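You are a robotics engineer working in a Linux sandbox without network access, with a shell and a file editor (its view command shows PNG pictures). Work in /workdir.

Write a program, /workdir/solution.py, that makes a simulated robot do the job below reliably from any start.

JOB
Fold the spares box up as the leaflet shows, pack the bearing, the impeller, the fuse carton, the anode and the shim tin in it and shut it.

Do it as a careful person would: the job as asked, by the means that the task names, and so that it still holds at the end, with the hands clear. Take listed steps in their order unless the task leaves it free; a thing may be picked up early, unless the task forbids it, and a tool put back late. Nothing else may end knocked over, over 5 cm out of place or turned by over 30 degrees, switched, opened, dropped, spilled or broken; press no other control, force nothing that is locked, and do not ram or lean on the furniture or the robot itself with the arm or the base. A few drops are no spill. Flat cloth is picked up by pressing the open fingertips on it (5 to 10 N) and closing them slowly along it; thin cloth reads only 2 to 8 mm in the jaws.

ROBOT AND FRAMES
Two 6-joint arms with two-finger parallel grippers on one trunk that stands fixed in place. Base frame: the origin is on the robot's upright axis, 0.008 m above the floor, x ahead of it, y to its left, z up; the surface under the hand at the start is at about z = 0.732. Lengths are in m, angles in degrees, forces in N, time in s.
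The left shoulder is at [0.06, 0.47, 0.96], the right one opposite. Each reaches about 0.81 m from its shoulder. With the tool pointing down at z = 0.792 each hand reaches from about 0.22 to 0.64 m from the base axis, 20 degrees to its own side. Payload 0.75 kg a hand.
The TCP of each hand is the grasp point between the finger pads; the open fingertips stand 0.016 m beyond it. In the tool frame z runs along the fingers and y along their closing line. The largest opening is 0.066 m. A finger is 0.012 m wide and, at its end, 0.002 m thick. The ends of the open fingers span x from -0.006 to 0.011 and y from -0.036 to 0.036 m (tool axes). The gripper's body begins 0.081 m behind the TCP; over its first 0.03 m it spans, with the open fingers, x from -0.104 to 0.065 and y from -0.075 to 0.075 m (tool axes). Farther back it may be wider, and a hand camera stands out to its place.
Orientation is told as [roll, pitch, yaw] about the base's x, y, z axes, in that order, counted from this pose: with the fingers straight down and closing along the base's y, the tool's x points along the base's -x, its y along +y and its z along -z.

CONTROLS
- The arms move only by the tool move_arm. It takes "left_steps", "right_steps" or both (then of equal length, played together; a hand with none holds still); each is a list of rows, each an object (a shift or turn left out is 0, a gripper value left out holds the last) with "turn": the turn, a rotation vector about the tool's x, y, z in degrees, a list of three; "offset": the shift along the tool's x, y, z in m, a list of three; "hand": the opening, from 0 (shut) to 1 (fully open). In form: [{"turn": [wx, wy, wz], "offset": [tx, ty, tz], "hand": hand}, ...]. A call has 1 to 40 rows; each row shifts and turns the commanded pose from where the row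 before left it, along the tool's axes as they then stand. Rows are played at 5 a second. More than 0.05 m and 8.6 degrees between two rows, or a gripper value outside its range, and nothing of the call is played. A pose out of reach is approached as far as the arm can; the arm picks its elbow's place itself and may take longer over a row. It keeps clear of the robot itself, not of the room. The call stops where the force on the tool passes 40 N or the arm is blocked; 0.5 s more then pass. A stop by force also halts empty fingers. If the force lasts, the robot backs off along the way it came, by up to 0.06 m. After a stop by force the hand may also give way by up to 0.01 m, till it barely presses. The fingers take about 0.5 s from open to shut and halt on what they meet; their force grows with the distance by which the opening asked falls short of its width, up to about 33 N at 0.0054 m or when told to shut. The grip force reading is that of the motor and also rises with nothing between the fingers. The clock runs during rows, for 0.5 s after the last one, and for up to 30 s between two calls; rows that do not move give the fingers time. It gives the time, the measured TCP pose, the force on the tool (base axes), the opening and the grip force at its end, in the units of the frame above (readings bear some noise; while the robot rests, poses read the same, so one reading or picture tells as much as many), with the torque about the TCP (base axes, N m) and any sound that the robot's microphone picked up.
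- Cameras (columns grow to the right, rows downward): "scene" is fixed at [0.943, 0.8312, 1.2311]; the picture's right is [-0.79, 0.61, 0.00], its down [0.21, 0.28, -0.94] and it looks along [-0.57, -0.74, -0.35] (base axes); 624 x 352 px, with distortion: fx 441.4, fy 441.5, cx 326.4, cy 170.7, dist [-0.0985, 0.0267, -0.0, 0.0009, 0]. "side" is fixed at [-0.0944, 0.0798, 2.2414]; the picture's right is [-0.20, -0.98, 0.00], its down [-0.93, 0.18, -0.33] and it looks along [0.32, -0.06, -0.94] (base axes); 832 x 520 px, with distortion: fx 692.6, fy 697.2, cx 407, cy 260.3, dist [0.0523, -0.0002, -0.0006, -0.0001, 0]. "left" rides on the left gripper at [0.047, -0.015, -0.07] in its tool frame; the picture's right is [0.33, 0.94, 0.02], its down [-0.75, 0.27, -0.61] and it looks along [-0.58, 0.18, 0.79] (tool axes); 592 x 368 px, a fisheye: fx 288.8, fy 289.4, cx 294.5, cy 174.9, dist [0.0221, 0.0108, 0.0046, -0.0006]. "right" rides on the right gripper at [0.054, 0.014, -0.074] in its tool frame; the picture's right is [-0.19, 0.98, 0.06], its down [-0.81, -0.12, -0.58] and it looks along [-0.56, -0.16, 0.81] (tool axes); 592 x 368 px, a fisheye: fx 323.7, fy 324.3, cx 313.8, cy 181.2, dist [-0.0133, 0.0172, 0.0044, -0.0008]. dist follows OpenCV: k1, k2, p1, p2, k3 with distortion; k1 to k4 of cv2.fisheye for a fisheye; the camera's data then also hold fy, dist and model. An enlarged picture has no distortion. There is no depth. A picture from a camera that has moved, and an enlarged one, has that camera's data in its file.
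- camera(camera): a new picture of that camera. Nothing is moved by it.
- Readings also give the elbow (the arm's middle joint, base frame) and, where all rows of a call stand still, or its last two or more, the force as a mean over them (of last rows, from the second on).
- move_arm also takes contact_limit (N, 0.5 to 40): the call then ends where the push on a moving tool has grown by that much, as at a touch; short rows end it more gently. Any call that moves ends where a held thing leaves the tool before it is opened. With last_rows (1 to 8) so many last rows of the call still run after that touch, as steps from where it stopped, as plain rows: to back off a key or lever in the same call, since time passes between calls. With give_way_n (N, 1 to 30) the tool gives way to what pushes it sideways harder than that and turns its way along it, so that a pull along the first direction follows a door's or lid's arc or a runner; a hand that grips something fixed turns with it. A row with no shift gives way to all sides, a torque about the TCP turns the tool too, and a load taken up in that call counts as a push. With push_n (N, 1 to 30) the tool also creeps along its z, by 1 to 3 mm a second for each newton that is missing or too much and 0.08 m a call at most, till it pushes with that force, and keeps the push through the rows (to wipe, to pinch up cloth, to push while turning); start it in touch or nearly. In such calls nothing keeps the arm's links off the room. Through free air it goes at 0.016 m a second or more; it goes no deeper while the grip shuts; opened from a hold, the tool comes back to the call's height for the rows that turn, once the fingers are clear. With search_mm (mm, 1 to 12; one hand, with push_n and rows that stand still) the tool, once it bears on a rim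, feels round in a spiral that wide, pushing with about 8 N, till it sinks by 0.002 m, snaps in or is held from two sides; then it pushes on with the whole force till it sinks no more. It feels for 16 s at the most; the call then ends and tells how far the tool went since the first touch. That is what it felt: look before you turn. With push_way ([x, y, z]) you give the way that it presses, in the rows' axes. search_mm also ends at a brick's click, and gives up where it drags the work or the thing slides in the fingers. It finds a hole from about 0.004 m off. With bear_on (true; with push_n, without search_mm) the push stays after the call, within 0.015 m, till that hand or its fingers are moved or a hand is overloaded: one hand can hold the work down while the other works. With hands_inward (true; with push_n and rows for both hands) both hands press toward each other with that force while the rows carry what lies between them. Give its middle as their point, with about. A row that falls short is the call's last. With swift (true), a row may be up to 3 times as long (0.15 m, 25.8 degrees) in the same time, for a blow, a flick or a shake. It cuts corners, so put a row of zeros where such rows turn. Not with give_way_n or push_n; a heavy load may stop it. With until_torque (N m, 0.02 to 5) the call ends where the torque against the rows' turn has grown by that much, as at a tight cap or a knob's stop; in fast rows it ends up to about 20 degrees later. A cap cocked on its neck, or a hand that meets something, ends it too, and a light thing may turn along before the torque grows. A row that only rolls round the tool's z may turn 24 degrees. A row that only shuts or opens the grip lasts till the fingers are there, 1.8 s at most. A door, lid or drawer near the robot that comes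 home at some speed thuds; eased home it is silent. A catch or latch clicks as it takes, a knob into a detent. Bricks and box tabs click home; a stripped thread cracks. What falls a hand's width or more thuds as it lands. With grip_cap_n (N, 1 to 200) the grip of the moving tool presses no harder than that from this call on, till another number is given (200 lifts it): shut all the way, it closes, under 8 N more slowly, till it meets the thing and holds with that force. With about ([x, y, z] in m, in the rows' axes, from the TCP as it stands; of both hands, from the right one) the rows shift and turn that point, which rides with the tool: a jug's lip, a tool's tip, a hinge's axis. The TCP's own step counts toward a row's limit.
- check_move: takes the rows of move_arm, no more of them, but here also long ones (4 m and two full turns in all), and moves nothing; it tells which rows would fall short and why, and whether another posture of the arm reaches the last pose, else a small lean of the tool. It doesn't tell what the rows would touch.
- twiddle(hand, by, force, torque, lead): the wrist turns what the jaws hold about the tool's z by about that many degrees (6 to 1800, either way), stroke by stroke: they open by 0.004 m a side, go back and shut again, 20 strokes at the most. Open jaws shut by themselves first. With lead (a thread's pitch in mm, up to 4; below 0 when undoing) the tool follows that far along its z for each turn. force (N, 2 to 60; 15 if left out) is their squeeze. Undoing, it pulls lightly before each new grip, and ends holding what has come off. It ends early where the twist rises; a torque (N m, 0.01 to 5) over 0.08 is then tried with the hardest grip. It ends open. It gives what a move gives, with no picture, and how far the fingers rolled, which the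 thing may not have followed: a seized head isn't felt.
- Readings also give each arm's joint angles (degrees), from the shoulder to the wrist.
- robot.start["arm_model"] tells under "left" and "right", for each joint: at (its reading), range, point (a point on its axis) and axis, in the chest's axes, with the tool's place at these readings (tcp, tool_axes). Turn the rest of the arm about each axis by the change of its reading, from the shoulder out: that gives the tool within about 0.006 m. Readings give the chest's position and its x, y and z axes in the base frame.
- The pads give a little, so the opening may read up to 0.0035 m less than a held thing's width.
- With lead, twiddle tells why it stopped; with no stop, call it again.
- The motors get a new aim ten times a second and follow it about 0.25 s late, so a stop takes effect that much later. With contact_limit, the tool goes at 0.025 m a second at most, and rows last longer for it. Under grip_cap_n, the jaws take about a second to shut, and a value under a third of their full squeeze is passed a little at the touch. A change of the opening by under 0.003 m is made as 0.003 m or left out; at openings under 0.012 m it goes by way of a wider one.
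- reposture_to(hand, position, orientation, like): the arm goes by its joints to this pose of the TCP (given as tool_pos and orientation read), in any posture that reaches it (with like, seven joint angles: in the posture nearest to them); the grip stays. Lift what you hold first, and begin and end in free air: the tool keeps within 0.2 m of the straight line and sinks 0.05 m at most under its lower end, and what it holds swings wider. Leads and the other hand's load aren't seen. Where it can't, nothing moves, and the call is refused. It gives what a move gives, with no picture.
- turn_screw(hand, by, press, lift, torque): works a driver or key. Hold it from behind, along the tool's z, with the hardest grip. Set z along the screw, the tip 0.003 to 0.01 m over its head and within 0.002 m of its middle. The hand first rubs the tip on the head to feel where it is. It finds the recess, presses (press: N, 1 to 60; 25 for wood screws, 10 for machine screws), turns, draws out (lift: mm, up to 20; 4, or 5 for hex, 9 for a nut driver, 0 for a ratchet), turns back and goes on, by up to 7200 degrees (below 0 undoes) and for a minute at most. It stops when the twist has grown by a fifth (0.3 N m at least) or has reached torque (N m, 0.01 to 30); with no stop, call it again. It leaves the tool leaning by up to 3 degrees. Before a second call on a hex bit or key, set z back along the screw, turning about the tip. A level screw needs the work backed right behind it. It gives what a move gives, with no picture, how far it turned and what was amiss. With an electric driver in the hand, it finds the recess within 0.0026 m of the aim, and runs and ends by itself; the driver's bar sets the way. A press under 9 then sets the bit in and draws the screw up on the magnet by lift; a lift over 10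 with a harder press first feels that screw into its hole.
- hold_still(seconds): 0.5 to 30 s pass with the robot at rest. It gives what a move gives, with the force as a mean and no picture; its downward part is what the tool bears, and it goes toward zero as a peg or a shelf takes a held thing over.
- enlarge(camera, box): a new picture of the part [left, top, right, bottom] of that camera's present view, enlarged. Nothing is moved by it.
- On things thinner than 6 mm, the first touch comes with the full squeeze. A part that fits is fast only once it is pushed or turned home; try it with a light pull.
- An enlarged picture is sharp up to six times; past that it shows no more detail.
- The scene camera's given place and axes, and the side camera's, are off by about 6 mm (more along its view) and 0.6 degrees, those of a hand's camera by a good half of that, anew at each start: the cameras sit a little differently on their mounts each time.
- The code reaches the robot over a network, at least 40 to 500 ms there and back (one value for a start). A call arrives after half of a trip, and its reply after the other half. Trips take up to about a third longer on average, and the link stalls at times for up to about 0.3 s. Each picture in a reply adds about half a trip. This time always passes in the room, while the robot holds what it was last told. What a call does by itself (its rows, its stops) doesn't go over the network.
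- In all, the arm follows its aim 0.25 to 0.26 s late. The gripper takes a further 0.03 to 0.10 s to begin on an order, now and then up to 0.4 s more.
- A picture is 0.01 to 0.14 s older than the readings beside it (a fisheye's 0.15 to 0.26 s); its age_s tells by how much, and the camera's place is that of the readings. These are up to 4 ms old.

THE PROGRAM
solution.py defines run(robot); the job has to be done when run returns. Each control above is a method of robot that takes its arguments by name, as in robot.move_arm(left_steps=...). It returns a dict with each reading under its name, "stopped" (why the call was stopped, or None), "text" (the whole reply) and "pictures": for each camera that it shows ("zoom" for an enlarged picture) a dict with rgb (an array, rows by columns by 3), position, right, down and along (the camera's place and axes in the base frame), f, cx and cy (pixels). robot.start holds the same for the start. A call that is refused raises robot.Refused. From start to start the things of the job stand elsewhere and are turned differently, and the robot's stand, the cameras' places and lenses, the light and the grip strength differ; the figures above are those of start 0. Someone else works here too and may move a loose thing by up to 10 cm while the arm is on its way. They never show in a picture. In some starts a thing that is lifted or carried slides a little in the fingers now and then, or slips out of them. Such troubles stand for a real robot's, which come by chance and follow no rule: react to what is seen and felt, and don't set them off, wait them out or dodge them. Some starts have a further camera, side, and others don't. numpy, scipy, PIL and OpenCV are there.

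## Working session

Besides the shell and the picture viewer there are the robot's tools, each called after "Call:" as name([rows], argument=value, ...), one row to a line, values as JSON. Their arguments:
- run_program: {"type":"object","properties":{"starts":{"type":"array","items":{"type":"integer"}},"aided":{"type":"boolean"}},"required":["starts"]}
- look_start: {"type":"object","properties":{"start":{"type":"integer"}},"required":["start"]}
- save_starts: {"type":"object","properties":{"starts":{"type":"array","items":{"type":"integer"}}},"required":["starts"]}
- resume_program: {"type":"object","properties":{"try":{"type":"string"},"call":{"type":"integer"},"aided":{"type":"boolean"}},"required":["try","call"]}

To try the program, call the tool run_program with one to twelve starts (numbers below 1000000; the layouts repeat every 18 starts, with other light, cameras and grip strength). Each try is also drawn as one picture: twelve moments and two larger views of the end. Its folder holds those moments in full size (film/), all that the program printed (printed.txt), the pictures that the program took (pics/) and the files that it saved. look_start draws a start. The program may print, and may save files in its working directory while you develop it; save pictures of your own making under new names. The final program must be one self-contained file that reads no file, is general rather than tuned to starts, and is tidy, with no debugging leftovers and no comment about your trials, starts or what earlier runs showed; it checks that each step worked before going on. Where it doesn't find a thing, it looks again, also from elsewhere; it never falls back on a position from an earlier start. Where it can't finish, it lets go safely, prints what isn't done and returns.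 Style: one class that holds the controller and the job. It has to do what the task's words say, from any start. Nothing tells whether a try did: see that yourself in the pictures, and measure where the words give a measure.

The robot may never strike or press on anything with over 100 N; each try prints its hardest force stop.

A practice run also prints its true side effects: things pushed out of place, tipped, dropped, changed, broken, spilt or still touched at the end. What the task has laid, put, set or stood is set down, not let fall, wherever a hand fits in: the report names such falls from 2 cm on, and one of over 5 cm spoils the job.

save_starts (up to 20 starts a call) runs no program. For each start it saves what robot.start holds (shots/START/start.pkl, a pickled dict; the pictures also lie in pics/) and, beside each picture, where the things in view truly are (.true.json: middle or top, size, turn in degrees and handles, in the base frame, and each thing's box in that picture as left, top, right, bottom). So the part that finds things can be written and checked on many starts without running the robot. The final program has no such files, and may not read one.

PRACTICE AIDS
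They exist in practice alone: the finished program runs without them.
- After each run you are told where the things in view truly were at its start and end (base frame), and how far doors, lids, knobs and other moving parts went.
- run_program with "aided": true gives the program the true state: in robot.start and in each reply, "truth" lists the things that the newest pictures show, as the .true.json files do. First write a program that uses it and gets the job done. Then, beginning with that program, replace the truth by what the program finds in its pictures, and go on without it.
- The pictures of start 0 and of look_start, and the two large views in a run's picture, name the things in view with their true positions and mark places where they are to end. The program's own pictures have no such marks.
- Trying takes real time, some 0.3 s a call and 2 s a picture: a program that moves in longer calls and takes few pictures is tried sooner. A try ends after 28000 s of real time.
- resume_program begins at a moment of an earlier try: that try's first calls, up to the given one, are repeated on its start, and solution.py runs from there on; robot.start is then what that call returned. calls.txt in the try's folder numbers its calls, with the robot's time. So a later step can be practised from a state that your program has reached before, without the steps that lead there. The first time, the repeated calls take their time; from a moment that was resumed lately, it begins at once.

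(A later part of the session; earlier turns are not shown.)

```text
truly, parts that move: spares box inner wall turns from 90 (shut) to 0 (open) degrees: -0 at the start, -1.2 to 110.8 on the way, 89.3 at the end; spares box wall top turns from 90 (shut) to 0 (open) degrees: -0 at the start, -0 to 97.5 on the way, 89.8 at the end; spares box front wall turns from 90 (shut) to 0 (open) degrees: -0 at the start, -0.1 to 91.3 on the way, 89.4 at the end; spares box left front ear turns from 90 (shut) to 0 (open) degrees: -0 at the start, -49.6 to 172 on the way, 89.6 at the end; spares box right front ear turns from 90 (shut) to 0 (open) degrees: -0 at the start, -10 to 172 on the way, 89.6 at the end; spares box left side turns from 90 (shut) to 0 (open) degrees: 0 at the start, 0 to 152.5 on the way, 89.3 at the end; spares box right side turns from 90 (shut) to 0 (open) degrees: 0 at the start, 0 to 139.4 on the way, 89.8 at the end; spares box back wall turns from 90 (shut) to 0 (open) degrees: -0 at the start, -0.3 to 90.9 on the way, 87.5 at the end
The box is packed and shut.

start 374: the program ran to its end; ended at 1895 s after 646 calls; force stops 0; side effects: none; picture: runs/127_start374/film.png
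truly, at the start (base frame, m): spares box middle [0.351, -0.215, 0.741], turned 31.0 degrees; bearing middle [0.356, 0.142, 0.75], turned 124.0 degrees; spares box inside top [0.35, -0.213, 0.743], turned 31.0 degrees; impeller middle [0.533, -0.561, 0.75], turned 11.0 degrees; fuse carton middle [0.428, -0.506, 0.75], turned -129.0 degrees; anode middle [0.505, -0.468, 0.749], turned -39.0 degrees; shim tin middle [0.299, 0.193, 0.75], turned -72.0 degrees; spares box lid middle [0.245, -0.037, 0.741], turned to -0.0 degrees (shut 90.0, open 0.0); spares box right lid wing middle [0.339, 0.023, 0.741], turned to 0.0 degrees (shut 90.0, open 0.0); spares box back wall middle [0.297, -0.123, 0.741], turned to -0.0 degrees (shut 90.0, open 0.0); spares box right back ear middle [0.401, -0.062, 0.741], turned to 0.0 degrees (shut 90.0, open 0.0); spares box lid flap middle [0.196, 0.046, 0.741], turned to 0.0 degrees (shut 90.0, open 0.0); spares box left lid wing middle [0.148, -0.091, 0.741], turned to 0.0 degrees (shut 90.0, open 0.0); spares box left back ear middle [0.193, -0.186, 0.741], turned to 0.0 degrees (shut 90.0, open 0.0); spares box right side middle [0.455, -0.153, 0.741], turned to 0.0 degrees (shut 90.0, open 0.0); spares box left side middle [0.247, -0.277, 0.741], turned to 0.0 degrees (shut 90.0, open 0.0)
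truly, at the end (base frame, m): spares box middle [0.342, -0.122, 0.741], turned -1.0 degrees; bearing middle [0.295, -0.089, 0.753], turned 169.0 degrees; spares box inside top [0.342, -0.12, 0.743], turned -1.0 degrees; impeller middle [0.289, -0.155, 0.753], turned 16.0 degrees; fuse carton middle [0.386, -0.151, 0.753], turned -152.0 degrees; anode middle [0.339, -0.122, 0.752], turned 29.0 degrees; shim tin middle [0.393, -0.095, 0.753], turned 34.0 degrees; spares box wall top middle [0.341, -0.2, 0.79], turned to 88.8 degrees (shut 90.0, open 0.0); spares box front wall middle [0.341, -0.203, 0.766], turned to 89.4 degrees (shut 90.0, open 0.0); spares box left front ear middle [0.274, -0.199, 0.766], turned to 89.6 degrees (shut 90.0, open 0.0); spares box lid flap middle [0.341, -0.192, 0.771], turned to 87.4 degrees (shut 90.0, open 0.0); spares box inner wall middle [0.341, -0.196, 0.766], turned to 90.4 degrees (shut 90.0, open 0.0); spares box right front ear middle [0.408, -0.201, 0.766], turned to 89.6 degrees (shut 90.0, open 0.0); spares box lid middle [0.342, -0.114, 0.791], turned to 92.1 degrees (shut 90.0, open 0.0); spares box left lid wing middle [0.251, -0.117, 0.772], turned to 93.7 degrees (shut 90.0, open 0.0); spares box left side middle [0.245, -0.121, 0.766], turned to 89.2 degrees (shut 90.0, open 0.0)
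truly, parts that move: spares box lid turns from 90 (shut) to 0 (open) degrees: -0 at the start, -1.5 to 92.1 on the way, 92.1 at the end; spares box right lid wing turns from 90 (shut) to 0 (open) degrees: 0 at the start, -0.1 to 172 on the way, 93.3 at the end; spares box back wall turns from 90 (shut) to 0 (open) degrees: -0 at the start, -0.2 to 90.9 on the way, 87.4 at the end; spares box right back ear turns from 90 (shut) to 0 (open) degrees: 0 at the start, -8.1 to 172 on the way, 89.6 at the end; spares box lid flap turns from 90 (shut) to 0 (open) degrees: 0 at the start, -40.7 to 113.6 on the way, 87.4 at the end; spares box left lid wing turns from 90 (shut) to 0 (open) degrees: 0 at the start, 0 to 172 on the way, 93.7 at the end; spares box left back ear turns from 90 (shut) to 0 (open) degrees: 0 at the start, -28.9 to 172 on the way, 89.4 at the end; spares box right side turns from 90 (shut) to 0 (open) degrees: 0 at the start, 0 to 138.5 on the way, 90 at the end
A try to lift the far side failed: the right hand does not reach
The box is packed and shut.

start 375: the program ran to its end; ended at 1826 s after 646 calls; force stops 1, the hardest at 40 N; side effects: none; picture: runs/127_start375/film.png
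truly, at the start (base frame, m): spares box middle [0.429, -0.098, 0.747], turned 5.0 degrees; bearing middle [0.593, 0.247, 0.756], turned -52.0 degrees; spares box inside top [0.429, -0.096, 0.748], turned 5.0 degrees; impeller middle [0.462, -0.418, 0.756], turned -2.0 degrees; fuse carton middle [0.596, -0.444, 0.755], turned 59.0 degrees; anode middle [0.417, 0.316, 0.755], turned -91.0 degrees; shim tin middle [0.769, -0.365, 0.755], turned 4.0 degrees; spares box inner wall middle [0.443, -0.259, 0.747], turned to -0.0 degrees (shut 90.0, open 0.0); spares box wall top middle [0.441, -0.232, 0.747], turned to -0.0 degrees (shut 90.0, open 0.0); spares box left lid wing middle [0.3, 0.102, 0.747], turned to 0.0 degrees (shut 90.0, open 0.0); spares box lid middle [0.411, 0.108, 0.747], turned to 0.0 degrees (shut 90.0, open 0.0); spares box left back ear middle [0.299, -0.003, 0.747], turned to 0.0 degrees (shut 90.0, open 0.0); spares box front wall middle [0.439, -0.204, 0.747], turned to -0.0 degrees (shut 90.0, open 0.0); spares box left front ear middle [0.318, -0.216, 0.747], turned to -0.0 degrees (shut 90.0, open 0.0); spares box back wall middle [0.42, 0.008, 0.747], turned to -0.0 degrees (shut 90.0, open 0.0); spares box lid flap middle [0.402, 0.205, 0.747], turned to 0.0 degrees (shut 90.0, open 0.0)
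truly, at the end (base frame, m): spares box middle [0.387, -0.102, 0.747], turned 3.0 degrees; bearing middle [0.341, -0.07, 0.759], turned -68.0 degrees; spares box inside top [0.387, -0.1, 0.748], turned 3.0 degrees; impeller middle [0.337, -0.135, 0.759], turned 18.0 degrees; fuse carton middle [0.437, -0.126, 0.758], turned -102.0 degrees; anode middle [0.436, -0.066, 0.758], turned 94.0 degrees; shim tin middle [0.391, -0.098, 0.758], turned 95.0 degrees; spares box wall top middle [0.391, -0.18, 0.796], turned to 86.7 degrees (shut 90.0, open 0.0); spares box left front ear middle [0.324, -0.184, 0.772], turned to 89.6 degrees (shut 90.0, open 0.0); spares box front wall middle [0.391, -0.184, 0.771], turned to 89.4 degrees (shut 90.0, open 0.0); spares box lid flap middle [0.391, -0.172, 0.777], turned to 87.5 degrees (shut 90.0, open 0.0); spares box inner wall middle [0.391, -0.176, 0.772], turned to 92.4 degrees (shut 90.0, open 0.0); spares box right front ear middle [0.459, -0.176, 0.772], turned to 89.6 degrees (shut 90.0, open 0.0); spares box left lid wing middle [0.297, -0.103, 0.778], turned to 95.6 degrees (shut 90.0, open 0.0); spares box left side middle [0.29, -0.107, 0.771], turned to 89.2 degrees (shut 90.0, open 0.0); spares box lid middle [0.386, -0.095, 0.796], turned to 92.1 degrees (shut 90.0, open 0.0)
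truly, parts that move: spares box inner wall turns from 90 (shut) to 0 (open) degrees: -0 at the start, -1.1 to 110.6 on the way, 92.4 at the end; spares box wall top turns from 90 (shut) to 0 (open) degrees: -0 at the start, -0 to 97.1 on the way, 86.7 at the end; spares box left lid wing turns from 90 (shut) to 0 (open) degrees: 0 at the start, 0 to 172 on the way, 95.6 at the end; spares box lid turns from 90 (shut) to 0 (open) degrees: 0 at the start, -1.9 to 92.1 on the way, 92.1 at the end; spares box left back ear turns from 90 (shut) to 0 (open) degrees: 0 at the start, -42.4 to 172 on the way, 89.4 at the end; spares box front wall turns from 90 (shut) to 0 (open) degrees: -0 at the start, -0.1 to 91.4 on the way, 89.4 at the end; spares box left front ear turns from 90 (shut) to 0 (open) degrees: -0 at the start, -42.5 to 172 on the way, 89.6 at the end; spares box back wall turns from 90 (shut) to 0 (open) degrees: -0 at the start, -0.1 to 90.8 on the way, 87.4 at the end
A try to fold in the near wing failed: stopped in row 1 (right hand): the force on the tool passed its limit at 40 N (the readings are from after the stop); the commanded pose is now the measured one
A try to pack the shim tin failed: stopped in row 10 (right hand): the held thing left the tool; the commanded pose is now the measured one
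The box is packed and shut.

start 376: the program ran to its end; ended at 1997 s after 613 calls; force stops 0; side effects: none; picture: runs/127_start376/film.png
truly, at the start (base frame, m): spares box middle [0.354, -0.115, 0.736], turned 5.0 degrees; bearing middle [0.54, 0.195, 0.745], turned -22.0 degrees; spares box inside top [0.354, -0.114, 0.738], turned 5.0 degrees; impeller middle [0.467, 0.23, 0.745], turned -46.0 degrees; fuse carton middle [0.499, -0.383, 0.745], turned 74.0 degrees; anode middle [0.281, -0.393, 0.744], turned 18.0 degrees; shim tin middle [0.639, -0.432, 0.745], turned 173.0 degrees; spares box inner wall middle [0.369, -0.276, 0.736], turned to -0.0 degrees (shut 90.0, open 0.0); spares box wall top middle [0.366, -0.249, 0.736], turned to -0.0 degrees (shut 90.0, open 0.0); spares box front wall middle [0.364, -0.221, 0.736], turned to -0.0 degrees (shut 90.0, open 0.0); spares box right front ear middle [0.484, -0.212, 0.736], turned to -0.0 degrees (shut 90.0, open 0.0); spares box left front ear middle [0.243, -0.233, 0.736], turned to -0.0 degrees (shut 90.0, open 0.0); spares box right side middle [0.475, -0.105, 0.736], turned to 0.0 degrees (shut 90.0, open 0.0); spares box left side middle [0.233, -0.126, 0.736], turned to 0.0 degrees (shut 90.0, open 0.0); spares box back wall middle [0.345, -0.01, 0.736], turned to -0.0 degrees (shut 90.0, open 0.0); leaflet middle [0.616, -0.105, 0.868], turned -83.0 degrees
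truly, at the end (base frame, m): spares box middle [0.383, -0.1, 0.736], turned 2.0 degrees; bearing middle [0.337, -0.07, 0.748], turned -55.0 degrees; spares box inside top [0.383, -0.099, 0.738], turned 2.0 degrees; impeller middle [0.385, -0.106, 0.748], turned 30.0 degrees; fuse carton middle [0.337, -0.133, 0.748], turned 137.0 degrees; anode middle [0.43, -0.134, 0.747], turned 31.0 degrees; shim tin middle [0.43, -0.062, 0.748], turned -110.0 degrees; spares box wall top middle [0.386, -0.179, 0.786], turned to 89.0 degrees (shut 90.0, open 0.0); spares box left front ear middle [0.318, -0.181, 0.761], turned to 89.6 degrees (shut 90.0, open 0.0); spares box front wall middle [0.386, -0.182, 0.761], turned to 89.4 degrees (shut 90.0, open 0.0); spares box inner wall middle [0.385, -0.175, 0.762], turned to 90.2 degrees (shut 90.0, open 0.0); spares box lid flap middle [0.385, -0.171, 0.764], turned to 86.5 degrees (shut 90.0, open 0.0); spares box right front ear middle [0.453, -0.177, 0.761], turned to 89.6 degrees (shut 90.0, open 0.0); spares box left side middle [0.286, -0.104, 0.761], turned to 89.3 degrees (shut 90.0, open 0.0); spares box left lid wing middle [0.292, -0.099, 0.766], turned to 94.0 degrees (shut 90.0, open 0.0); spares box lid middle [0.383, -0.093, 0.785], turned to 93.2 degrees (shut 90.0, open 0.0)
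truly, parts that move: spares box inner wall turns from 90 (shut) to 0 (open) degrees: -0 at the start, -0.5 to 109.9 on the way, 90.2 at the end; spares box wall top turns from 90 (shut) to 0 (open) degrees: -0 at the start, -0 to 97.4 on the way, 89 at the end; spares box front wall turns from 90 (shut) to 0 (open) degrees: -0 at the start, -0.1 to 91.4 on the way, 89.4 at the end; spares box right front ear turns from 90 (shut) to 0 (open) degrees: -0 at the start, -14.2 to 172 on the way, 89.6 at the end; spares box left front ear turns from 90 (shut) to 0 (open) degrees: -0 at the start, -39.7 to 172 on the way, 89.6 at the end; spares box right side turns from 90 (shut) to 0 (open) degrees: 0 at the start, 0 to 141.4 on the way, 90.3 at the end; spares box left side turns from 90 (shut) to 0 (open) degrees: 0 at the start, 0 to 149.8 on the way, 89.3 at the end; spares box back wall turns from 90 (shut) to 0 (open) degrees: -0 at the start, -0.4 to 91 on the way, 87.5 at the end
The box is packed and shut.

start 377: the program ran to its end; ended at 1948 s after 626 calls; force stops 0; side effects: none; picture: runs/127_start377/film.png
truly, at the start (base frame, m): spares box middle [0.376, -0.005, 0.744], turned 34.0 degrees; bearing middle [0.573, -0.204, 0.752], turned -115.0 degrees; spares box inside top [0.375, -0.004, 0.745], turned 34.0 degrees; impeller middle [0.519, -0.247, 0.753], turned 106.0 degrees; fuse carton middle [0.298, 0.371, 0.752], turned 139.0 degrees; anode middle [0.687, -0.178, 0.752], turned 86.0 degrees; shim tin middle [0.43, 0.346, 0.752], turned 0.0 degrees; spares box back wall middle [0.316, 0.083, 0.744], turned to -0.0 degrees (shut 90.0, open 0.0); spares box lid middle [0.259, 0.166, 0.744], turned to 0.0 degrees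 (shut 90.0, open 0.0); spares box right lid wing middle [0.349, 0.231, 0.744], turned to 0.0 degrees (shut 90.0, open 0.0); spares box right back ear middle [0.416, 0.15, 0.744], turned to 0.0 degrees (shut 90.0, open 0.0); spares box lid flap middle [0.205, 0.246, 0.744], turned to 0.0 degrees (shut 90.0, open 0.0); spares box left lid wing middle [0.166, 0.106, 0.744], turned to 0.0 degrees (shut 90.0, open 0.0); spares box right side middle [0.476, 0.063, 0.744], turned to 0.0 degrees (shut 90.0, open 0.0); leaflet middle [0.607, 0.132, 0.875], turned -58.0 degrees; spares box left back ear middle [0.216, 0.014, 0.744], turned to 0.0 degrees (shut 90.0, open 0.0)
truly, at the end (base frame, m): spares box middle [0.374, -0.038, 0.744], turned -2.0 degrees; bearing middle [0.325, -0.066, 0.755], turned 67.0 degrees; spares box inside top [0.374, -0.036, 0.745], turned -2.0 degrees; impeller middle [0.377, -0.038, 0.756], turned 87.0 degrees; fuse carton middle [0.324, -0.001, 0.755], turned 73.0 degrees; anode middle [0.429, -0.068, 0.755], turned 53.0 degrees; shim tin middle [0.418, -0.008, 0.755], turned -23.0 degrees; spares box wall top middle [0.371, -0.117, 0.793], turned to 89.0 degrees (shut 90.0, open 0.0); spares box left front ear middle [0.304, -0.114, 0.768], turned to 89.6 degrees (shut 90.0, open 0.0); spares box front wall middle [0.371, -0.12, 0.768], turned to 89.4 degrees (shut 90.0, open 0.0); spares box inner wall middle [0.371, -0.113, 0.769], turned to 90.1 degrees (shut 90.0, open 0.0); spares box lid flap middle [0.371, -0.108, 0.772], turned to 86.9 degrees (shut 90.0, open 0.0); spares box right front ear middle [0.439, -0.119, 0.769], turned to 89.6 degrees (shut 90.0, open 0.0); spares box left back ear middle [0.308, 0.043, 0.768], turned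 to 89.4 degrees (shut 90.0, open 0.0); spares box back wall middle [0.377, 0.044, 0.768], turned to 87.5 degrees (shut 90.0, open 0.0); spares box lid middle [0.374, -0.031, 0.792], turned to 92.8 degrees (shut 90.0, open 0.0)
truly, parts that move: spares box back wall turns from 90 (shut) to 0 (open) degrees: -0 at the start, -0.4 to 90.9 on the way, 87.5 at the end; spares box lid turns from 90 (shut) to 0 (open) degrees: 0 at the start, -1.4 to 92.8 on the way, 92.8 at the end; spares box right lid wing turns from 90 (shut) to 0 (open) degrees: 0 at the start, 0 to 172 on the way, 92.4 at the end; spares box right back ear turns from 90 (shut) to 0 (open) degrees: 0 at the start, -13.7 to 172 on the way, 89.5 at the end; spares box lid flap turns from 90 (shut) to 0 (open) degrees: 0 at the start, -39.5 to 113.9 on the way, 86.9 at the end; spares box left lid wing turns from 90 (shut) to 0 (open) degrees: 0 at the start, 0 to 172 on the way, 93.3 at the end; spares box right side turns from 90 (shut) to 0 (open) degrees: 0 at the start, 0 to 141.2 on the way, 89.2 at the end; spares box left back ear turns from 90 (shut) to 0 (open) degrees: 0 at the start, -25.5 to 172 on the way, 89.4 at the end
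The box is packed and shut.

start 378: the program ran to its end; ended at 1960 s after 723 calls; force stops 0; side effects: none; picture: runs/127_start378/film.png
truly, at the start (base frame, m): spares box middle [0.324, -0.24, 0.751], turned 0.0 degrees; bearing middle [0.648, 0.09, 0.76], turned 98.0 degrees; spares box inside top [0.324, -0.239, 0.753], turned 0.0 degrees; impeller middle [0.565, -0.542, 0.76], turned -150.0 degrees; fuse carton middle [0.34, -0.56, 0.76], turned -85.0 degrees; anode middle [0.478, -0.434, 0.759], turned 122.0 degrees; shim tin middle [0.453, 0.301, 0.76], turned -106.0 degrees; spares box wall top middle [0.325, -0.375, 0.751], turned to -0.0 degrees (shut 90.0, open 0.0); spares box front wall middle [0.325, -0.347, 0.751], turned to -0.0 degrees (shut 90.0, open 0.0); spares box inner wall middle [0.325, -0.402, 0.751], turned to -0.0 degrees (shut 90.0, open 0.0); spares box right front ear middle [0.446, -0.347, 0.751], turned to -0.0 degrees (shut 90.0, open 0.0); spares box left front ear middle [0.204, -0.349, 0.751], turned to -0.0 degrees (shut 90.0, open 0.0); spares box lid middle [0.322, -0.033, 0.751], turned to 0.0 degrees (shut 90.0, open 0.0); spares box right side middle [0.445, -0.24, 0.751], turned to 0.0 degrees (shut 90.0, open 0.0); spares box left lid wing middle [0.212, -0.031, 0.751], turned to 0.0 degrees (shut 90.0, open 0.0); spares box lid flap middle [0.322, 0.063, 0.751], turned to 0.0 degrees (shut 90.0, open 0.0)
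truly, at the end (base frame, m): spares box middle [0.389, -0.045, 0.751], turned 4.0 degrees; bearing middle [0.344, -0.018, 0.763], turned 165.0 degrees; spares box inside top [0.389, -0.044, 0.753], turned 4.0 degrees; impeller middle [0.34, -0.08, 0.763], turned -166.0 degrees; fuse carton middle [0.436, -0.068, 0.763], turned -25.0 degrees; anode middle [0.435, -0.007, 0.762], turned 64.0 degrees; shim tin middle [0.385, -0.043, 0.763], turned -72.0 degrees; spares box wall top middle [0.394, -0.124, 0.8], turned to 89.2 degrees (shut 90.0, open 0.0); spares box left front ear middle [0.327, -0.128, 0.776], turned to 89.6 degrees (shut 90.0, open 0.0); spares box front wall middle [0.394, -0.127, 0.776], turned to 89.4 degrees (shut 90.0, open 0.0); spares box inner wall middle [0.394, -0.12, 0.776], turned to 90.0 degrees (shut 90.0, open 0.0); spares box lid flap middle [0.394, -0.115, 0.78], turned to 86.9 degrees (shut 90.0, open 0.0); spares box right front ear middle [0.461, -0.119, 0.776], turned to 89.6 degrees (shut 90.0, open 0.0); leaflet middle [0.606, -0.192, 0.882], turned -97.0 degrees; spares box left side middle [0.293, -0.051, 0.776], turned to 89.2 degrees (shut 90.0, open 0.0); spares box left lid wing middle [0.298, -0.047, 0.781], turned to 92.6 degrees (shut 90.0, open 0.0)
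truly, parts that move: spares box wall top turns from 90 (shut) to 0 (open) degrees: -0 at the start, -0 to 96.9 on the way, 89.2 at the end; spares box front wall turns from 90 (shut) to 0 (open) degrees: -0 at the start, -2.4 to 91.5 on the way, 89.4 at the end; spares box inner wall turns from 90 (shut) to 0 (open) degrees: -0 at the start, -0.5 to 110.1 on the way, 90 at the end; spares box right front ear turns from 90 (shut) to 0 (open) degrees: -0 at the start, -8.2 to 172 on the way, 89.6 at the end; spares box left front ear turns from 90 (shut) to 0 (open) degrees: -0 at the start, -1.4 to 172 on the way, 89.6 at the end; spares box lid turns from 90 (shut) to 0 (open) degrees: 0 at the start, -1.9 to 92.7 on the way, 92.7 at the end; spares box right side turns from 90 (shut) to 0 (open) degrees: 0 at the start, 0 to 138.6 on the way, 89.2 at the end; spares box left lid wing turns from 90 (shut) to 0 (open) degrees: 0 at the start, 0 to 172 on the way, 92.6 at the end
A try to fold up the near side failed: the near side has not stayed up
A try to pack the shim tin failed: stopped in row 5 (left hand): the held thing left the tool; the commanded pose is now the measured one
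The box is packed and shut.

start 379: the program ran to its end; ended at 1834 s after 641 calls; force stops 0; side effects: none; picture: runs/127_start379/film.png
truly, at the start (base frame, m): spares box middle [0.423, -0.094, 0.736], turned 26.0 degrees; bearing middle [0.55, -0.305, 0.744], turned -23.0 degrees; spares box inside top [0.422, -0.092, 0.737], turned 26.0 degrees; impeller middle [0.7, -0.312, 0.745], turned 121.0 degrees; fuse carton middle [0.514, 0.24, 0.744], turned -125.0 degrees; anode middle [0.668, 0.259, 0.744], turned 123.0 degrees; shim tin middle [0.586, -0.397, 0.744], turned -52.0 degrees; spares box lid middle [0.333, 0.093, 0.736], turned to -0.0 degrees (shut 90.0, open 0.0); spares box lid flap middle [0.291, 0.18, 0.736], turned to 0.0 degrees (shut 90.0, open 0.0); spares box right lid wing middle [0.431, 0.144, 0.736], turned to 0.0 degrees (shut 90.0, open 0.0); spares box back wall middle [0.377, 0.002, 0.736], turned to -0.0 degrees (shut 90.0, open 0.0); spares box left lid wing middle [0.232, 0.047, 0.736], turned to 0.0 degrees (shut 90.0, open 0.0); spares box right back ear middle [0.486, 0.054, 0.736], turned to 0.0 degrees (shut 90.0, open 0.0); spares box left back ear middle [0.268, -0.051, 0.736], turned to 0.0 degrees (shut 90.0, open 0.0); spares box left side middle [0.314, -0.147, 0.736], turned to 0.0 degrees (shut 90.0, open 0.0); spares box left front ear middle [0.361, -0.243, 0.736], turned to -0.0 degrees (shut 90.0, open 0.0)
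truly, at the end (base frame, m): spares box middle [0.397, -0.088, 0.736], turned 4.0 degrees; bearing middle [0.349, -0.123, 0.747], turned -25.0 degrees; spares box inside top [0.397, -0.086, 0.737], turned 4.0 degrees; impeller middle [0.347, -0.058, 0.748], turned -130.0 degrees; fuse carton middle [0.445, -0.055, 0.747], turned 110.0 degrees; anode middle [0.402, -0.093, 0.747], turned 95.0 degrees; shim tin middle [0.447, -0.116, 0.747], turned -42.0 degrees; spares box wall top middle [0.403, -0.167, 0.785], turned to 89.0 degrees (shut 90.0, open 0.0); spares box left front ear middle [0.336, -0.171, 0.761], turned to 89.6 degrees (shut 90.0, open 0.0); spares box front wall middle [0.403, -0.17, 0.76], turned to 89.4 degrees (shut 90.0, open 0.0); spares box inner wall middle [0.403, -0.163, 0.761], turned to 90.2 degrees (shut 90.0, open 0.0); spares box lid flap middle [0.402, -0.158, 0.765], turned to 87.1 degrees (shut 90.0, open 0.0); spares box right front ear middle [0.47, -0.161, 0.76], turned to 89.6 degrees (shut 90.0, open 0.0); spares box left lid wing middle [0.306, -0.091, 0.766], turned to 92.4 degrees (shut 90.0, open 0.0); spares box left side middle [0.3, -0.095, 0.76], turned to 89.2 degrees (shut 90.0, open 0.0); spares box lid middle [0.396, -0.081, 0.785], turned to 92.6 degrees (shut 90.0, open 0.0)
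truly, parts that move: spares box lid turns from 90 (shut) to 0 (open) degrees: -0 at the start, -2.1 to 92.6 on the way, 92.6 at the end; spares box lid flap turns from 90 (shut) to 0 (open) degrees: 0 at the start, -41.5 to 113.1 on the way, 87.1 at the end; spares box right lid wing turns from 90 (shut) to 0 (open) degrees: 0 at the start, -0.5 to 172 on the way, 92.3 at the end; spares box back wall turns from 90 (shut) to 0 (open) degrees: -0 at the start, -0 to 90.9 on the way, 87.4 at the end; spares box left lid wing turns from 90 (shut) to 0 (open) degrees: 0 at the start, 0 to 172 on the way, 92.4 at the end; spares box right back ear turns from 90 (shut) to 0 (open) degrees: 0 at the start, -10.5 to 172 on the way, 89.4 at the end; spares box left back ear turns from 90 (shut) to 0 (open) degrees: 0 at the start, -27.9 to 172 on the way, 89.4 at the end; spares box left side turns from 90 (shut) to 0 (open) degrees: 0 at the start, 0 to 147 on the way, 89.2 at the end
A try to fold in the far wing failed: the far wing has not stayed in
The box is packed and shut.
```

```bash
cd /workdir && python3 - <<'E'
import cv2,glob,numpy as np
ims=[]
for k in range(368,380):
    f=sorted(glob.glob(f'runs/127_start{k}/film/*.png'))[-1]
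    im=cv2.resize(cv2.imread(f),(480,270)); cv2.putText(im,str(k),(8,24),0,.8,(0,255,255),2); ims.append(im)
cv2.imwrite('/tmp/m.png',np.vstack([np.hstack(ims[i:i+3]) for i in range(0,12,3)]))
E
python3 -m pyflakes solution.py 2>&1 | head; grep -n -E "open\(|pickle|imwrite|truth|print\(|start [0-9]|run [0-9]|TODO|debug" solution.py; awk 'length>130' solution.py | wc -l; grep -n "^class \|^def run" solution.py
```

```text
python3.13: No module named pyflakes
2057:        print(f"A try to {task} failed: {trouble}")
2066:        print("Not done: " + "; ".join(step[0] for step in steps) if steps else "The box is packed and shut.")
0
699:class SparesBox:
2069:def run(robot):
```

View /tmp/m.png

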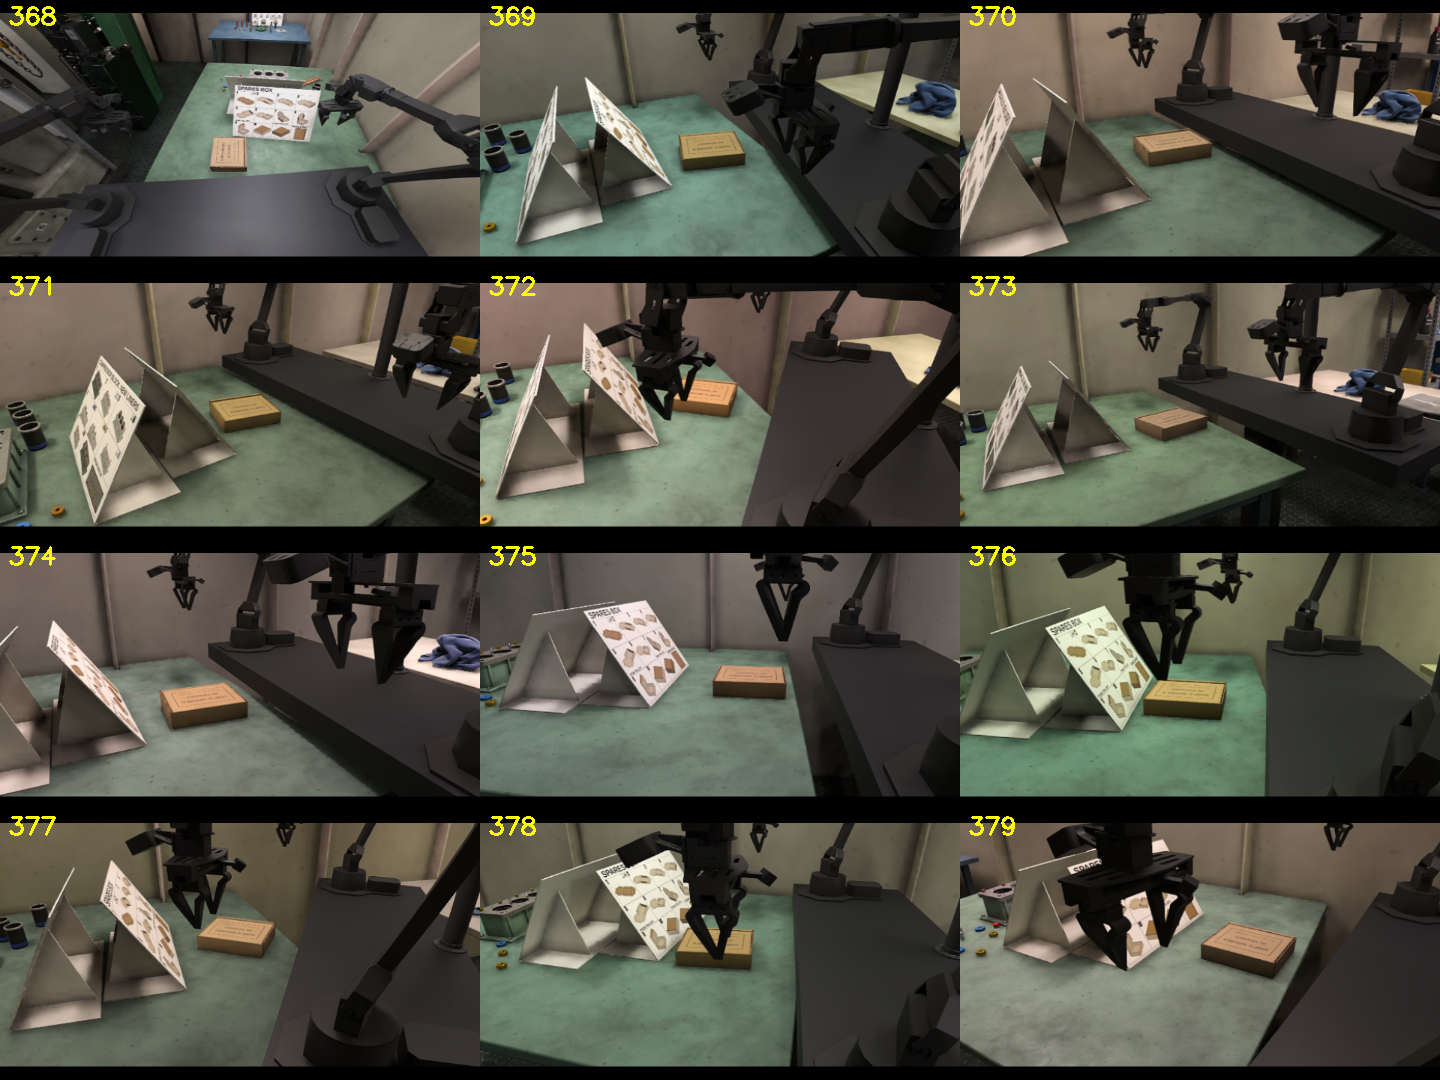

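```bash
cd /workdir && python3 - <<'E'
import ast,re,collections
s=open('solution.py').read(); t=ast.parse(s); w=collections.Counter(re.findall(r'[A-Za-z_]\w*',s))
names=set()
for n in ast.walk(t):
    if isinstance(n,(ast.FunctionDef,ast.ClassDef)): names.add(n.name)
    elif isinstance(n,ast.Name) and isinstance(n.ctx,ast.Store): names.add(n.id)
    elif isinstance(n,ast.alias): names.add(n.asname or n.name)
    elif isinstance(n,ast.Attribute) and isinstance(n.ctx,ast.Store): names.add(n.attr)
print('unused:',[n for n in names if w[n]<2])
E
awk '{printf "%s:%.1f%s ", $1,$2-p,substr($4,1,1); p=$2}' runs/127_start379/calls.txt | tr ' ' '\n' | sed -n 375,475p | tr '\n' ' '
```

```text
unused: ['__init__']
375:7.3m 376:0.1c 377:6.9m 378:0.2c 379:4.9m 380:0.1c 381:2.6m 382:1.5m 383:0.8m 384:0.8m 385:0.9m 386:7.9m 387:7.7m 388:1.6m 389:1.2m 390:5.7m 391:1.1m 392:2.0m 393:4.2m 394:0.1c 395:5.2m 396:0.1c 397:4.9m 398:0.1c 399:4.2m 400:1.7m 401:5.0m 402:1.9m 403:1.9m 404:1.6m 405:7.5m 406:0.1c 407:5.0m 408:0.1c 409:4.1m 410:0.1c 411:3.0m 412:6.3m 413:0.1c 414:5.3m 415:0.1c 416:5.9m 417:0.2c 418:2.4m 419:1.5m 420:0.9m 421:0.8m 422:3.1m 423:1.7m 424:4.6m 425:1.9m 426:1.9m 427:1.8m 428:8.0m 429:1.4m 430:0.1c 431:5.1m 432:0.1c 433:1.3r 434:6.9m 435:0.1c 436:5.2m 437:3.7m 438:1.6m 439:1.0m 440:4.8m 441:3.8m 442:1.6m 443:1.4m 444:4.4m 445:0.1c 446:6.7m 447:0.1c 448:3.9m 449:0.1c 450:7.1m 451:1.4m 452:0.9m 453:0.8m 454:5.5m 455:1.7m 456:1.2m 457:5.7m 458:1.0m 459:1.9m 460:8.1m 461:1.2m 462:0.1c 463:6.5m 464:0.2c 465:4.4m 466:0.2c 467:12.8m 468:1.9m 469:4.6m 470:1.9m 471:1.7m 472:1.6m 473:8.1m 474:0.8m 475:0.1c 
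```

```bash
cd /workdir && dev/pc 127_start379 398 406 408 410 430 435 && python3 -c "
import cv2; im=cv2.imread('/tmp/m.png'); cv2.imwrite('/tmp/m.png',cv2.resize(im,None,fx=.8,fy=.8,interpolation=cv2.INTER_AREA))"
```

```text
144 144
['446_left.png', '455_left.png', '457_left.png', '459_left.png', '480_left.png', '485_left.png']
```

View /tmp/m.png

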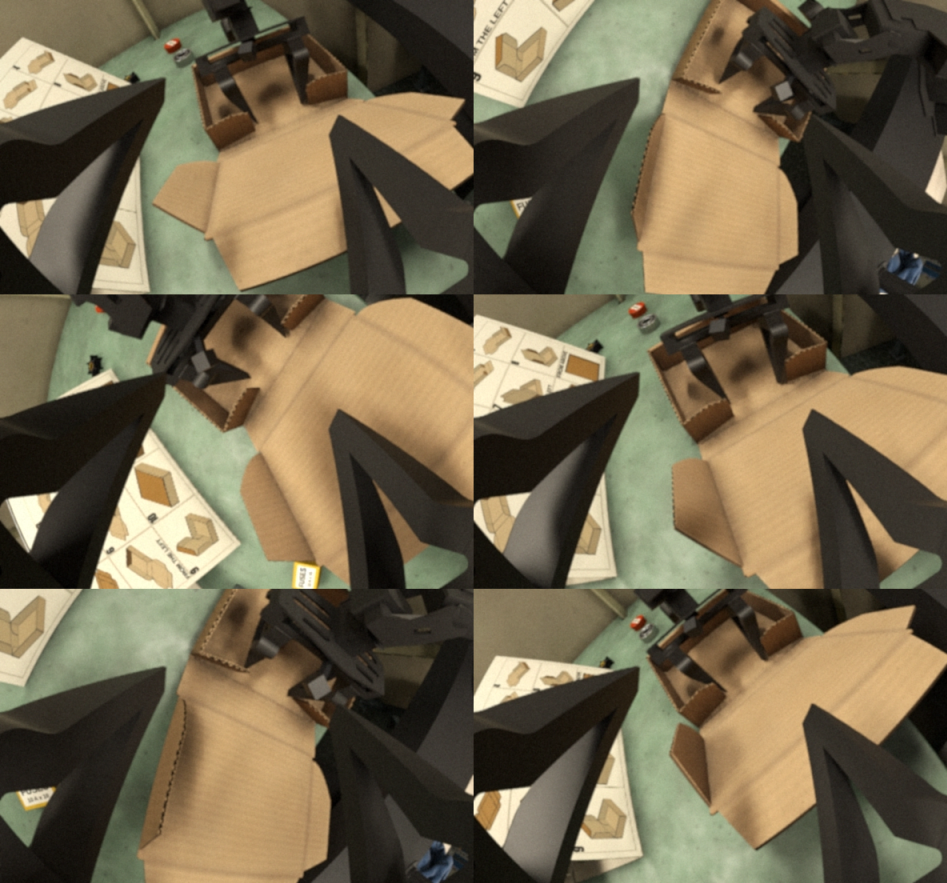

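Call:
run_program(starts=[77780,77781,77782,77783,77784,77785,500006,500007,500008,500009,500010,500011])

```text
start 77780: the program ran to its end; ended at 1967 s after 649 calls; force stops 0; side effects: none; picture: runs/128_start77780/film.png
truly, at the start (base frame, m): spares box middle [0.464, -0.074, 0.748], turned 30.0 degrees; bearing middle [0.558, 0.352, 0.756], turned 147.0 degrees; spares box inside top [0.463, -0.072, 0.749], turned 30.0 degrees; impeller middle [0.29, 0.448, 0.757], turned 40.0 degrees; fuse carton middle [0.607, -0.324, 0.756], turned -31.0 degrees; anode middle [0.777, -0.229, 0.756], turned -60.0 degrees; shim tin middle [0.742, -0.372, 0.756], turned 136.0 degrees; spares box left front ear middle [0.412, -0.227, 0.748], turned to -0.0 degrees (shut 90.0, open 0.0); spares box left side middle [0.358, -0.134, 0.748], turned to 0.0 degrees (shut 90.0, open 0.0); spares box lid middle [0.361, 0.106, 0.748], turned to 0.0 degrees (shut 90.0, open 0.0); spares box left lid wing middle [0.263, 0.054, 0.748], turned to 0.0 degrees (shut 90.0, open 0.0); spares box back wall middle [0.411, 0.018, 0.748], turned to -0.0 degrees (shut 90.0, open 0.0); spares box lid flap middle [0.313, 0.19, 0.748], turned to 0.0 degrees (shut 90.0, open 0.0); spares box front wall middle [0.516, -0.166, 0.748], turned to -0.0 degrees (shut 90.0, open 0.0); spares box wall top middle [0.53, -0.191, 0.748], turned to -0.0 degrees (shut 90.0, open 0.0); spares box left back ear middle [0.306, -0.042, 0.748], turned to 0.0 degrees (shut 90.0, open 0.0)
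truly, at the end (base frame, m): spares box middle [0.446, -0.055, 0.748], turned 26.0 degrees; bearing middle [0.388, -0.043, 0.759], turned 43.0 degrees; spares box inside top [0.445, -0.053, 0.749], turned 26.0 degrees; impeller middle [0.447, -0.055, 0.76], turned -125.0 degrees; fuse carton middle [0.413, -0.106, 0.759], turned -4.0 degrees; anode middle [0.501, -0.064, 0.759], turned -3.0 degrees; shim tin middle [0.477, 0.002, 0.759], turned -121.0 degrees; spares box left front ear middle [0.419, -0.155, 0.773], turned to 89.6 degrees (shut 90.0, open 0.0); spares box wall top middle [0.48, -0.125, 0.797], turned to 88.9 degrees (shut 90.0, open 0.0); spares box left side middle [0.359, -0.097, 0.772], turned to 89.3 degrees (shut 90.0, open 0.0); spares box left lid wing middle [0.362, -0.091, 0.777], turned to 93.4 degrees (shut 90.0, open 0.0); spares box front wall middle [0.481, -0.128, 0.772], turned to 89.4 degrees (shut 90.0, open 0.0); spares box inner wall middle [0.478, -0.122, 0.773], turned to 90.3 degrees (shut 90.0, open 0.0); spares box lid flap middle [0.476, -0.118, 0.775], turned to 86.5 degrees (shut 90.0, open 0.0); spares box lid middle [0.443, -0.048, 0.796], turned to 93.2 degrees (shut 90.0, open 0.0)
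truly, parts that move: spares box left front ear turns from 90 (shut) to 0 (open) degrees: -0 at the start, -30.6 to 172 on the way, 89.6 at the end; spares box left side turns from 90 (shut) to 0 (open) degrees: 0 at the start, 0 to 147.7 on the way, 89.3 at the end; spares box lid turns from 90 (shut) to 0 (open) degrees: 0 at the start, -3.2 to 93.2 on the way, 93.2 at the end; spares box left lid wing turns from 90 (shut) to 0 (open) degrees: 0 at the start, 0 to 172 on the way, 93.4 at the end; spares box back wall turns from 90 (shut) to 0 (open) degrees: -0 at the start, -0 to 91 on the way, 87.5 at the end; spares box lid flap turns from 90 (shut) to 0 (open) degrees: 0 at the start, -19.4 to 105.3 on the way, 86.5 at the end; spares box front wall turns from 90 (shut) to 0 (open) degrees: -0 at the start, -2.3 to 91.3 on the way, 89.4 at the end; spares box wall top turns from 90 (shut) to 0 (open) degrees: -0 at the start, -0 to 97.9 on the way, 88.9 at the end
The box is packed and shut.

start 77781: the program ran to its end; ended at 1798 s after 601 calls; force stops 0; side effects: none; picture: runs/128_start77781/film.png
truly, at the start (base frame, m): spares box middle [0.415, 0.009, 0.74], turned 35.0 degrees; bearing middle [0.433, 0.349, 0.749], turned 124.0 degrees; spares box inside top [0.414, 0.011, 0.742], turned 35.0 degrees; impeller middle [0.564, -0.253, 0.749], turned -74.0 degrees; fuse carton middle [0.646, -0.128, 0.749], turned 37.0 degrees; anode middle [0.257, 0.433, 0.748], turned -125.0 degrees; shim tin middle [0.657, -0.245, 0.749], turned -173.0 degrees; spares box right lid wing middle [0.383, 0.245, 0.74], turned to 0.0 degrees (shut 90.0, open 0.0); spares box right back ear middle [0.452, 0.166, 0.74], turned to 0.0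 degrees (shut 90.0, open 0.0); spares box lid middle [0.294, 0.178, 0.74], turned to 0.0 degrees (shut 90.0, open 0.0); spares box back wall middle [0.353, 0.096, 0.74], turned to -0.0 degrees (shut 90.0, open 0.0); spares box right side middle [0.513, 0.08, 0.74], turned to 0.0 degrees (shut 90.0, open 0.0); spares box lid flap middle [0.238, 0.257, 0.74], turned to 0.0 degrees (shut 90.0, open 0.0); leaflet middle [0.653, 0.119, 0.871], turned -53.0 degrees; spares box left lid wing middle [0.202, 0.116, 0.74], turned to 0.0 degrees (shut 90.0, open 0.0); spares box left back ear middle [0.255, 0.025, 0.74], turned to 0.0 degrees (shut 90.0, open 0.0)
truly, at the end (base frame, m): spares box middle [0.42, -0.079, 0.74], turned 7.0 degrees; bearing middle [0.367, -0.049, 0.752], turned 109.0 degrees; spares box inside top [0.42, -0.077, 0.742], turned 7.0 degrees; impeller middle [0.373, -0.116, 0.752], turned -40.0 degrees; fuse carton middle [0.473, -0.098, 0.752], turned 82.0 degrees; anode middle [0.468, -0.037, 0.751], turned -68.0 degrees; shim tin middle [0.418, -0.076, 0.752], turned 176.0 degrees; spares box left front ear middle [0.363, -0.165, 0.765], turned to 89.6 degrees (shut 90.0, open 0.0); spares box wall top middle [0.43, -0.157, 0.789], turned to 88.1 degrees (shut 90.0, open 0.0); spares box front wall middle [0.43, -0.16, 0.765], turned to 89.4 degrees (shut 90.0, open 0.0); spares box inner wall middle [0.429, -0.153, 0.765], turned to 91.0 degrees (shut 90.0, open 0.0); spares box lid flap middle [0.429, -0.148, 0.767], turned to 86.6 degrees (shut 90.0, open 0.0); spares box left side middle [0.324, -0.09, 0.765], turned to 89.3 degrees (shut 90.0, open 0.0); spares box left lid wing middle [0.329, -0.086, 0.769], turned to 92.8 degrees (shut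 90.0, open 0.0); spares box right front ear middle [0.497, -0.148, 0.765], turned to 89.6 degrees (shut 90.0, open 0.0); spares box lid middle [0.419, -0.072, 0.788], turned to 93.0 degrees (shut 90.0, open 0.0)
truly, parts that move: spares box right lid wing turns from 90 (shut) to 0 (open) degrees: 0 at the start, 0 to 172 on the way, 93.1 at the end; spares box right back ear turns from 90 (shut) to 0 (open) degrees: 0 at the start, -14 to 172 on the way, 89.5 at the end; spares box lid turns from 90 (shut) to 0 (open) degrees: 0 at the start, -2.9 to 93 on the way, 93 at the end; spares box back wall turns from 90 (shut) to 0 (open) degrees: -0 at the start, -0.4 to 90.9 on the way, 87.5 at the end; spares box right side turns from 90 (shut) to 0 (open) degrees: 0 at the start, 0 to 141.3 on the way, 89.3 at the end; spares box lid flap turns from 90 (shut) to 0 (open) degrees: 0 at the start, -41.7 to 111.2 on the way, 86.6 at the end; spares box left lid wing turns from 90 (shut) to 0 (open) degrees: 0 at the start, 0 to 172 on the way, 92.8 at the end; spares box left back ear turns from 90 (shut) to 0 (open) degrees: 0 at the start, -27.8 to 172 on the way, 89.5 at the end
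The box is packed and shut.

start 77782: the program ran to its end; ended at 1690 s after 615 calls; force stops 0; side effects: none; picture: runs/128_start77782/film.png
truly, at the start (base frame, m): spares box middle [0.326, -0.085, 0.742], turned 2.0 degrees; bearing middle [0.323, -0.407, 0.751], turned 136.0 degrees; spares box inside top [0.325, -0.083, 0.744], turned 2.0 degrees; impeller middle [0.4, -0.387, 0.751], turned 66.0 degrees; fuse carton middle [0.491, -0.452, 0.751], turned -120.0 degrees; anode middle [0.455, 0.272, 0.75], turned -22.0 degrees; shim tin middle [0.552, 0.154, 0.751], turned -145.0 degrees; spares box back wall middle [0.321, 0.022, 0.742], turned to -0.0 degrees (shut 90.0, open 0.0); spares box left back ear middle [0.2, 0.016, 0.742], turned to 0.0 degrees (shut 90.0, open 0.0); spares box lid middle [0.317, 0.122, 0.742], turned to 0.0 degrees (shut 90.0, open 0.0); spares box left lid wing middle [0.206, 0.121, 0.742], turned to 0.0 degrees (shut 90.0, open 0.0); spares box inner wall middle [0.333, -0.246, 0.742], turned to -0.0 degrees (shut 90.0, open 0.0); spares box wall top middle [0.331, -0.219, 0.742], turned to -0.0 degrees (shut 90.0, open 0.0); leaflet middle [0.585, -0.143, 0.873], turned -93.0 degrees; spares box left side middle [0.204, -0.09, 0.742], turned to 0.0 degrees (shut 90.0, open 0.0); spares box front wall middle [0.33, -0.191, 0.742], turned to -0.0 degrees (shut 90.0, open 0.0)
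truly, at the end (base frame, m): spares box middle [0.36, -0.012, 0.742], turned -3.0 degrees; bearing middle [0.31, -0.04, 0.754], turned -169.0 degrees; spares box inside top [0.36, -0.01, 0.744], turned -3.0 degrees; impeller middle [0.358, -0.01, 0.754], turned 29.0 degrees; fuse carton middle [0.406, -0.043, 0.754], turned -108.0 degrees; anode middle [0.315, 0.03, 0.753], turned 58.0 degrees; shim tin middle [0.407, 0.019, 0.754], turned -143.0 degrees; spares box wall top middle [0.357, -0.091, 0.791], turned to 89.2 degrees (shut 90.0, open 0.0); spares box front wall middle [0.356, -0.094, 0.767], turned to 89.4 degrees (shut 90.0, open 0.0); spares box left front ear middle [0.29, -0.088, 0.766], turned to 89.6 degrees (shut 90.0, open 0.0); spares box inner wall middle [0.357, -0.087, 0.767], turned to 90.0 degrees (shut 90.0, open 0.0); spares box lid flap middle [0.357, -0.082, 0.77], turned to 86.6 degrees (shut 90.0, open 0.0); spares box right front ear middle [0.424, -0.093, 0.767], turned to 89.6 degrees (shut 90.0, open 0.0); spares box left back ear middle [0.295, 0.069, 0.766], turned to 90.1 degrees (shut 90.0, open 0.0); spares box back wall middle [0.364, 0.07, 0.767], turned to 87.5 degrees (shut 90.0, open 0.0); leaflet middle [0.586, -0.144, 0.873], turned -93.0 degrees
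truly, parts that move: spares box back wall turns from 90 (shut) to 0 (open) degrees: -0 at the start, -0 to 90.9 on the way, 87.5 at the end; spares box left back ear turns from 90 (shut) to 0 (open) degrees: 0 at the start, -21.7 to 172 on the way, 90.1 at the end; spares box lid turns from 90 (shut) to 0 (open) degrees: 0 at the start, -2.2 to 93 on the way, 93 at the end; spares box left lid wing turns from 90 (shut) to 0 (open) degrees: 0 at the start, -0.3 to 172 on the way, 93.8 at the end; spares box inner wall turns from 90 (shut) to 0 (open) degrees: -0 at the start, -0.4 to 109.4 on the way, 90 at the end; spares box wall top turns from 90 (shut) to 0 (open) degrees: -0 at the start, -0 to 97.9 on the way, 89.2 at the end; spares box left side turns from 90 (shut) to 0 (open) degrees: 0 at the start, 0 to 144.3 on the way, 90.7 at the end; spares box front wall turns from 90 (shut) to 0 (open) degrees: -0 at the start, -1.6 to 91.4 on the way, 89.4 at the end
The box is packed and shut.

start 77783: the program ran to its end; ended at 1878 s after 650 calls; force stops 0; side effects: none; picture: runs/128_start77783/film.png
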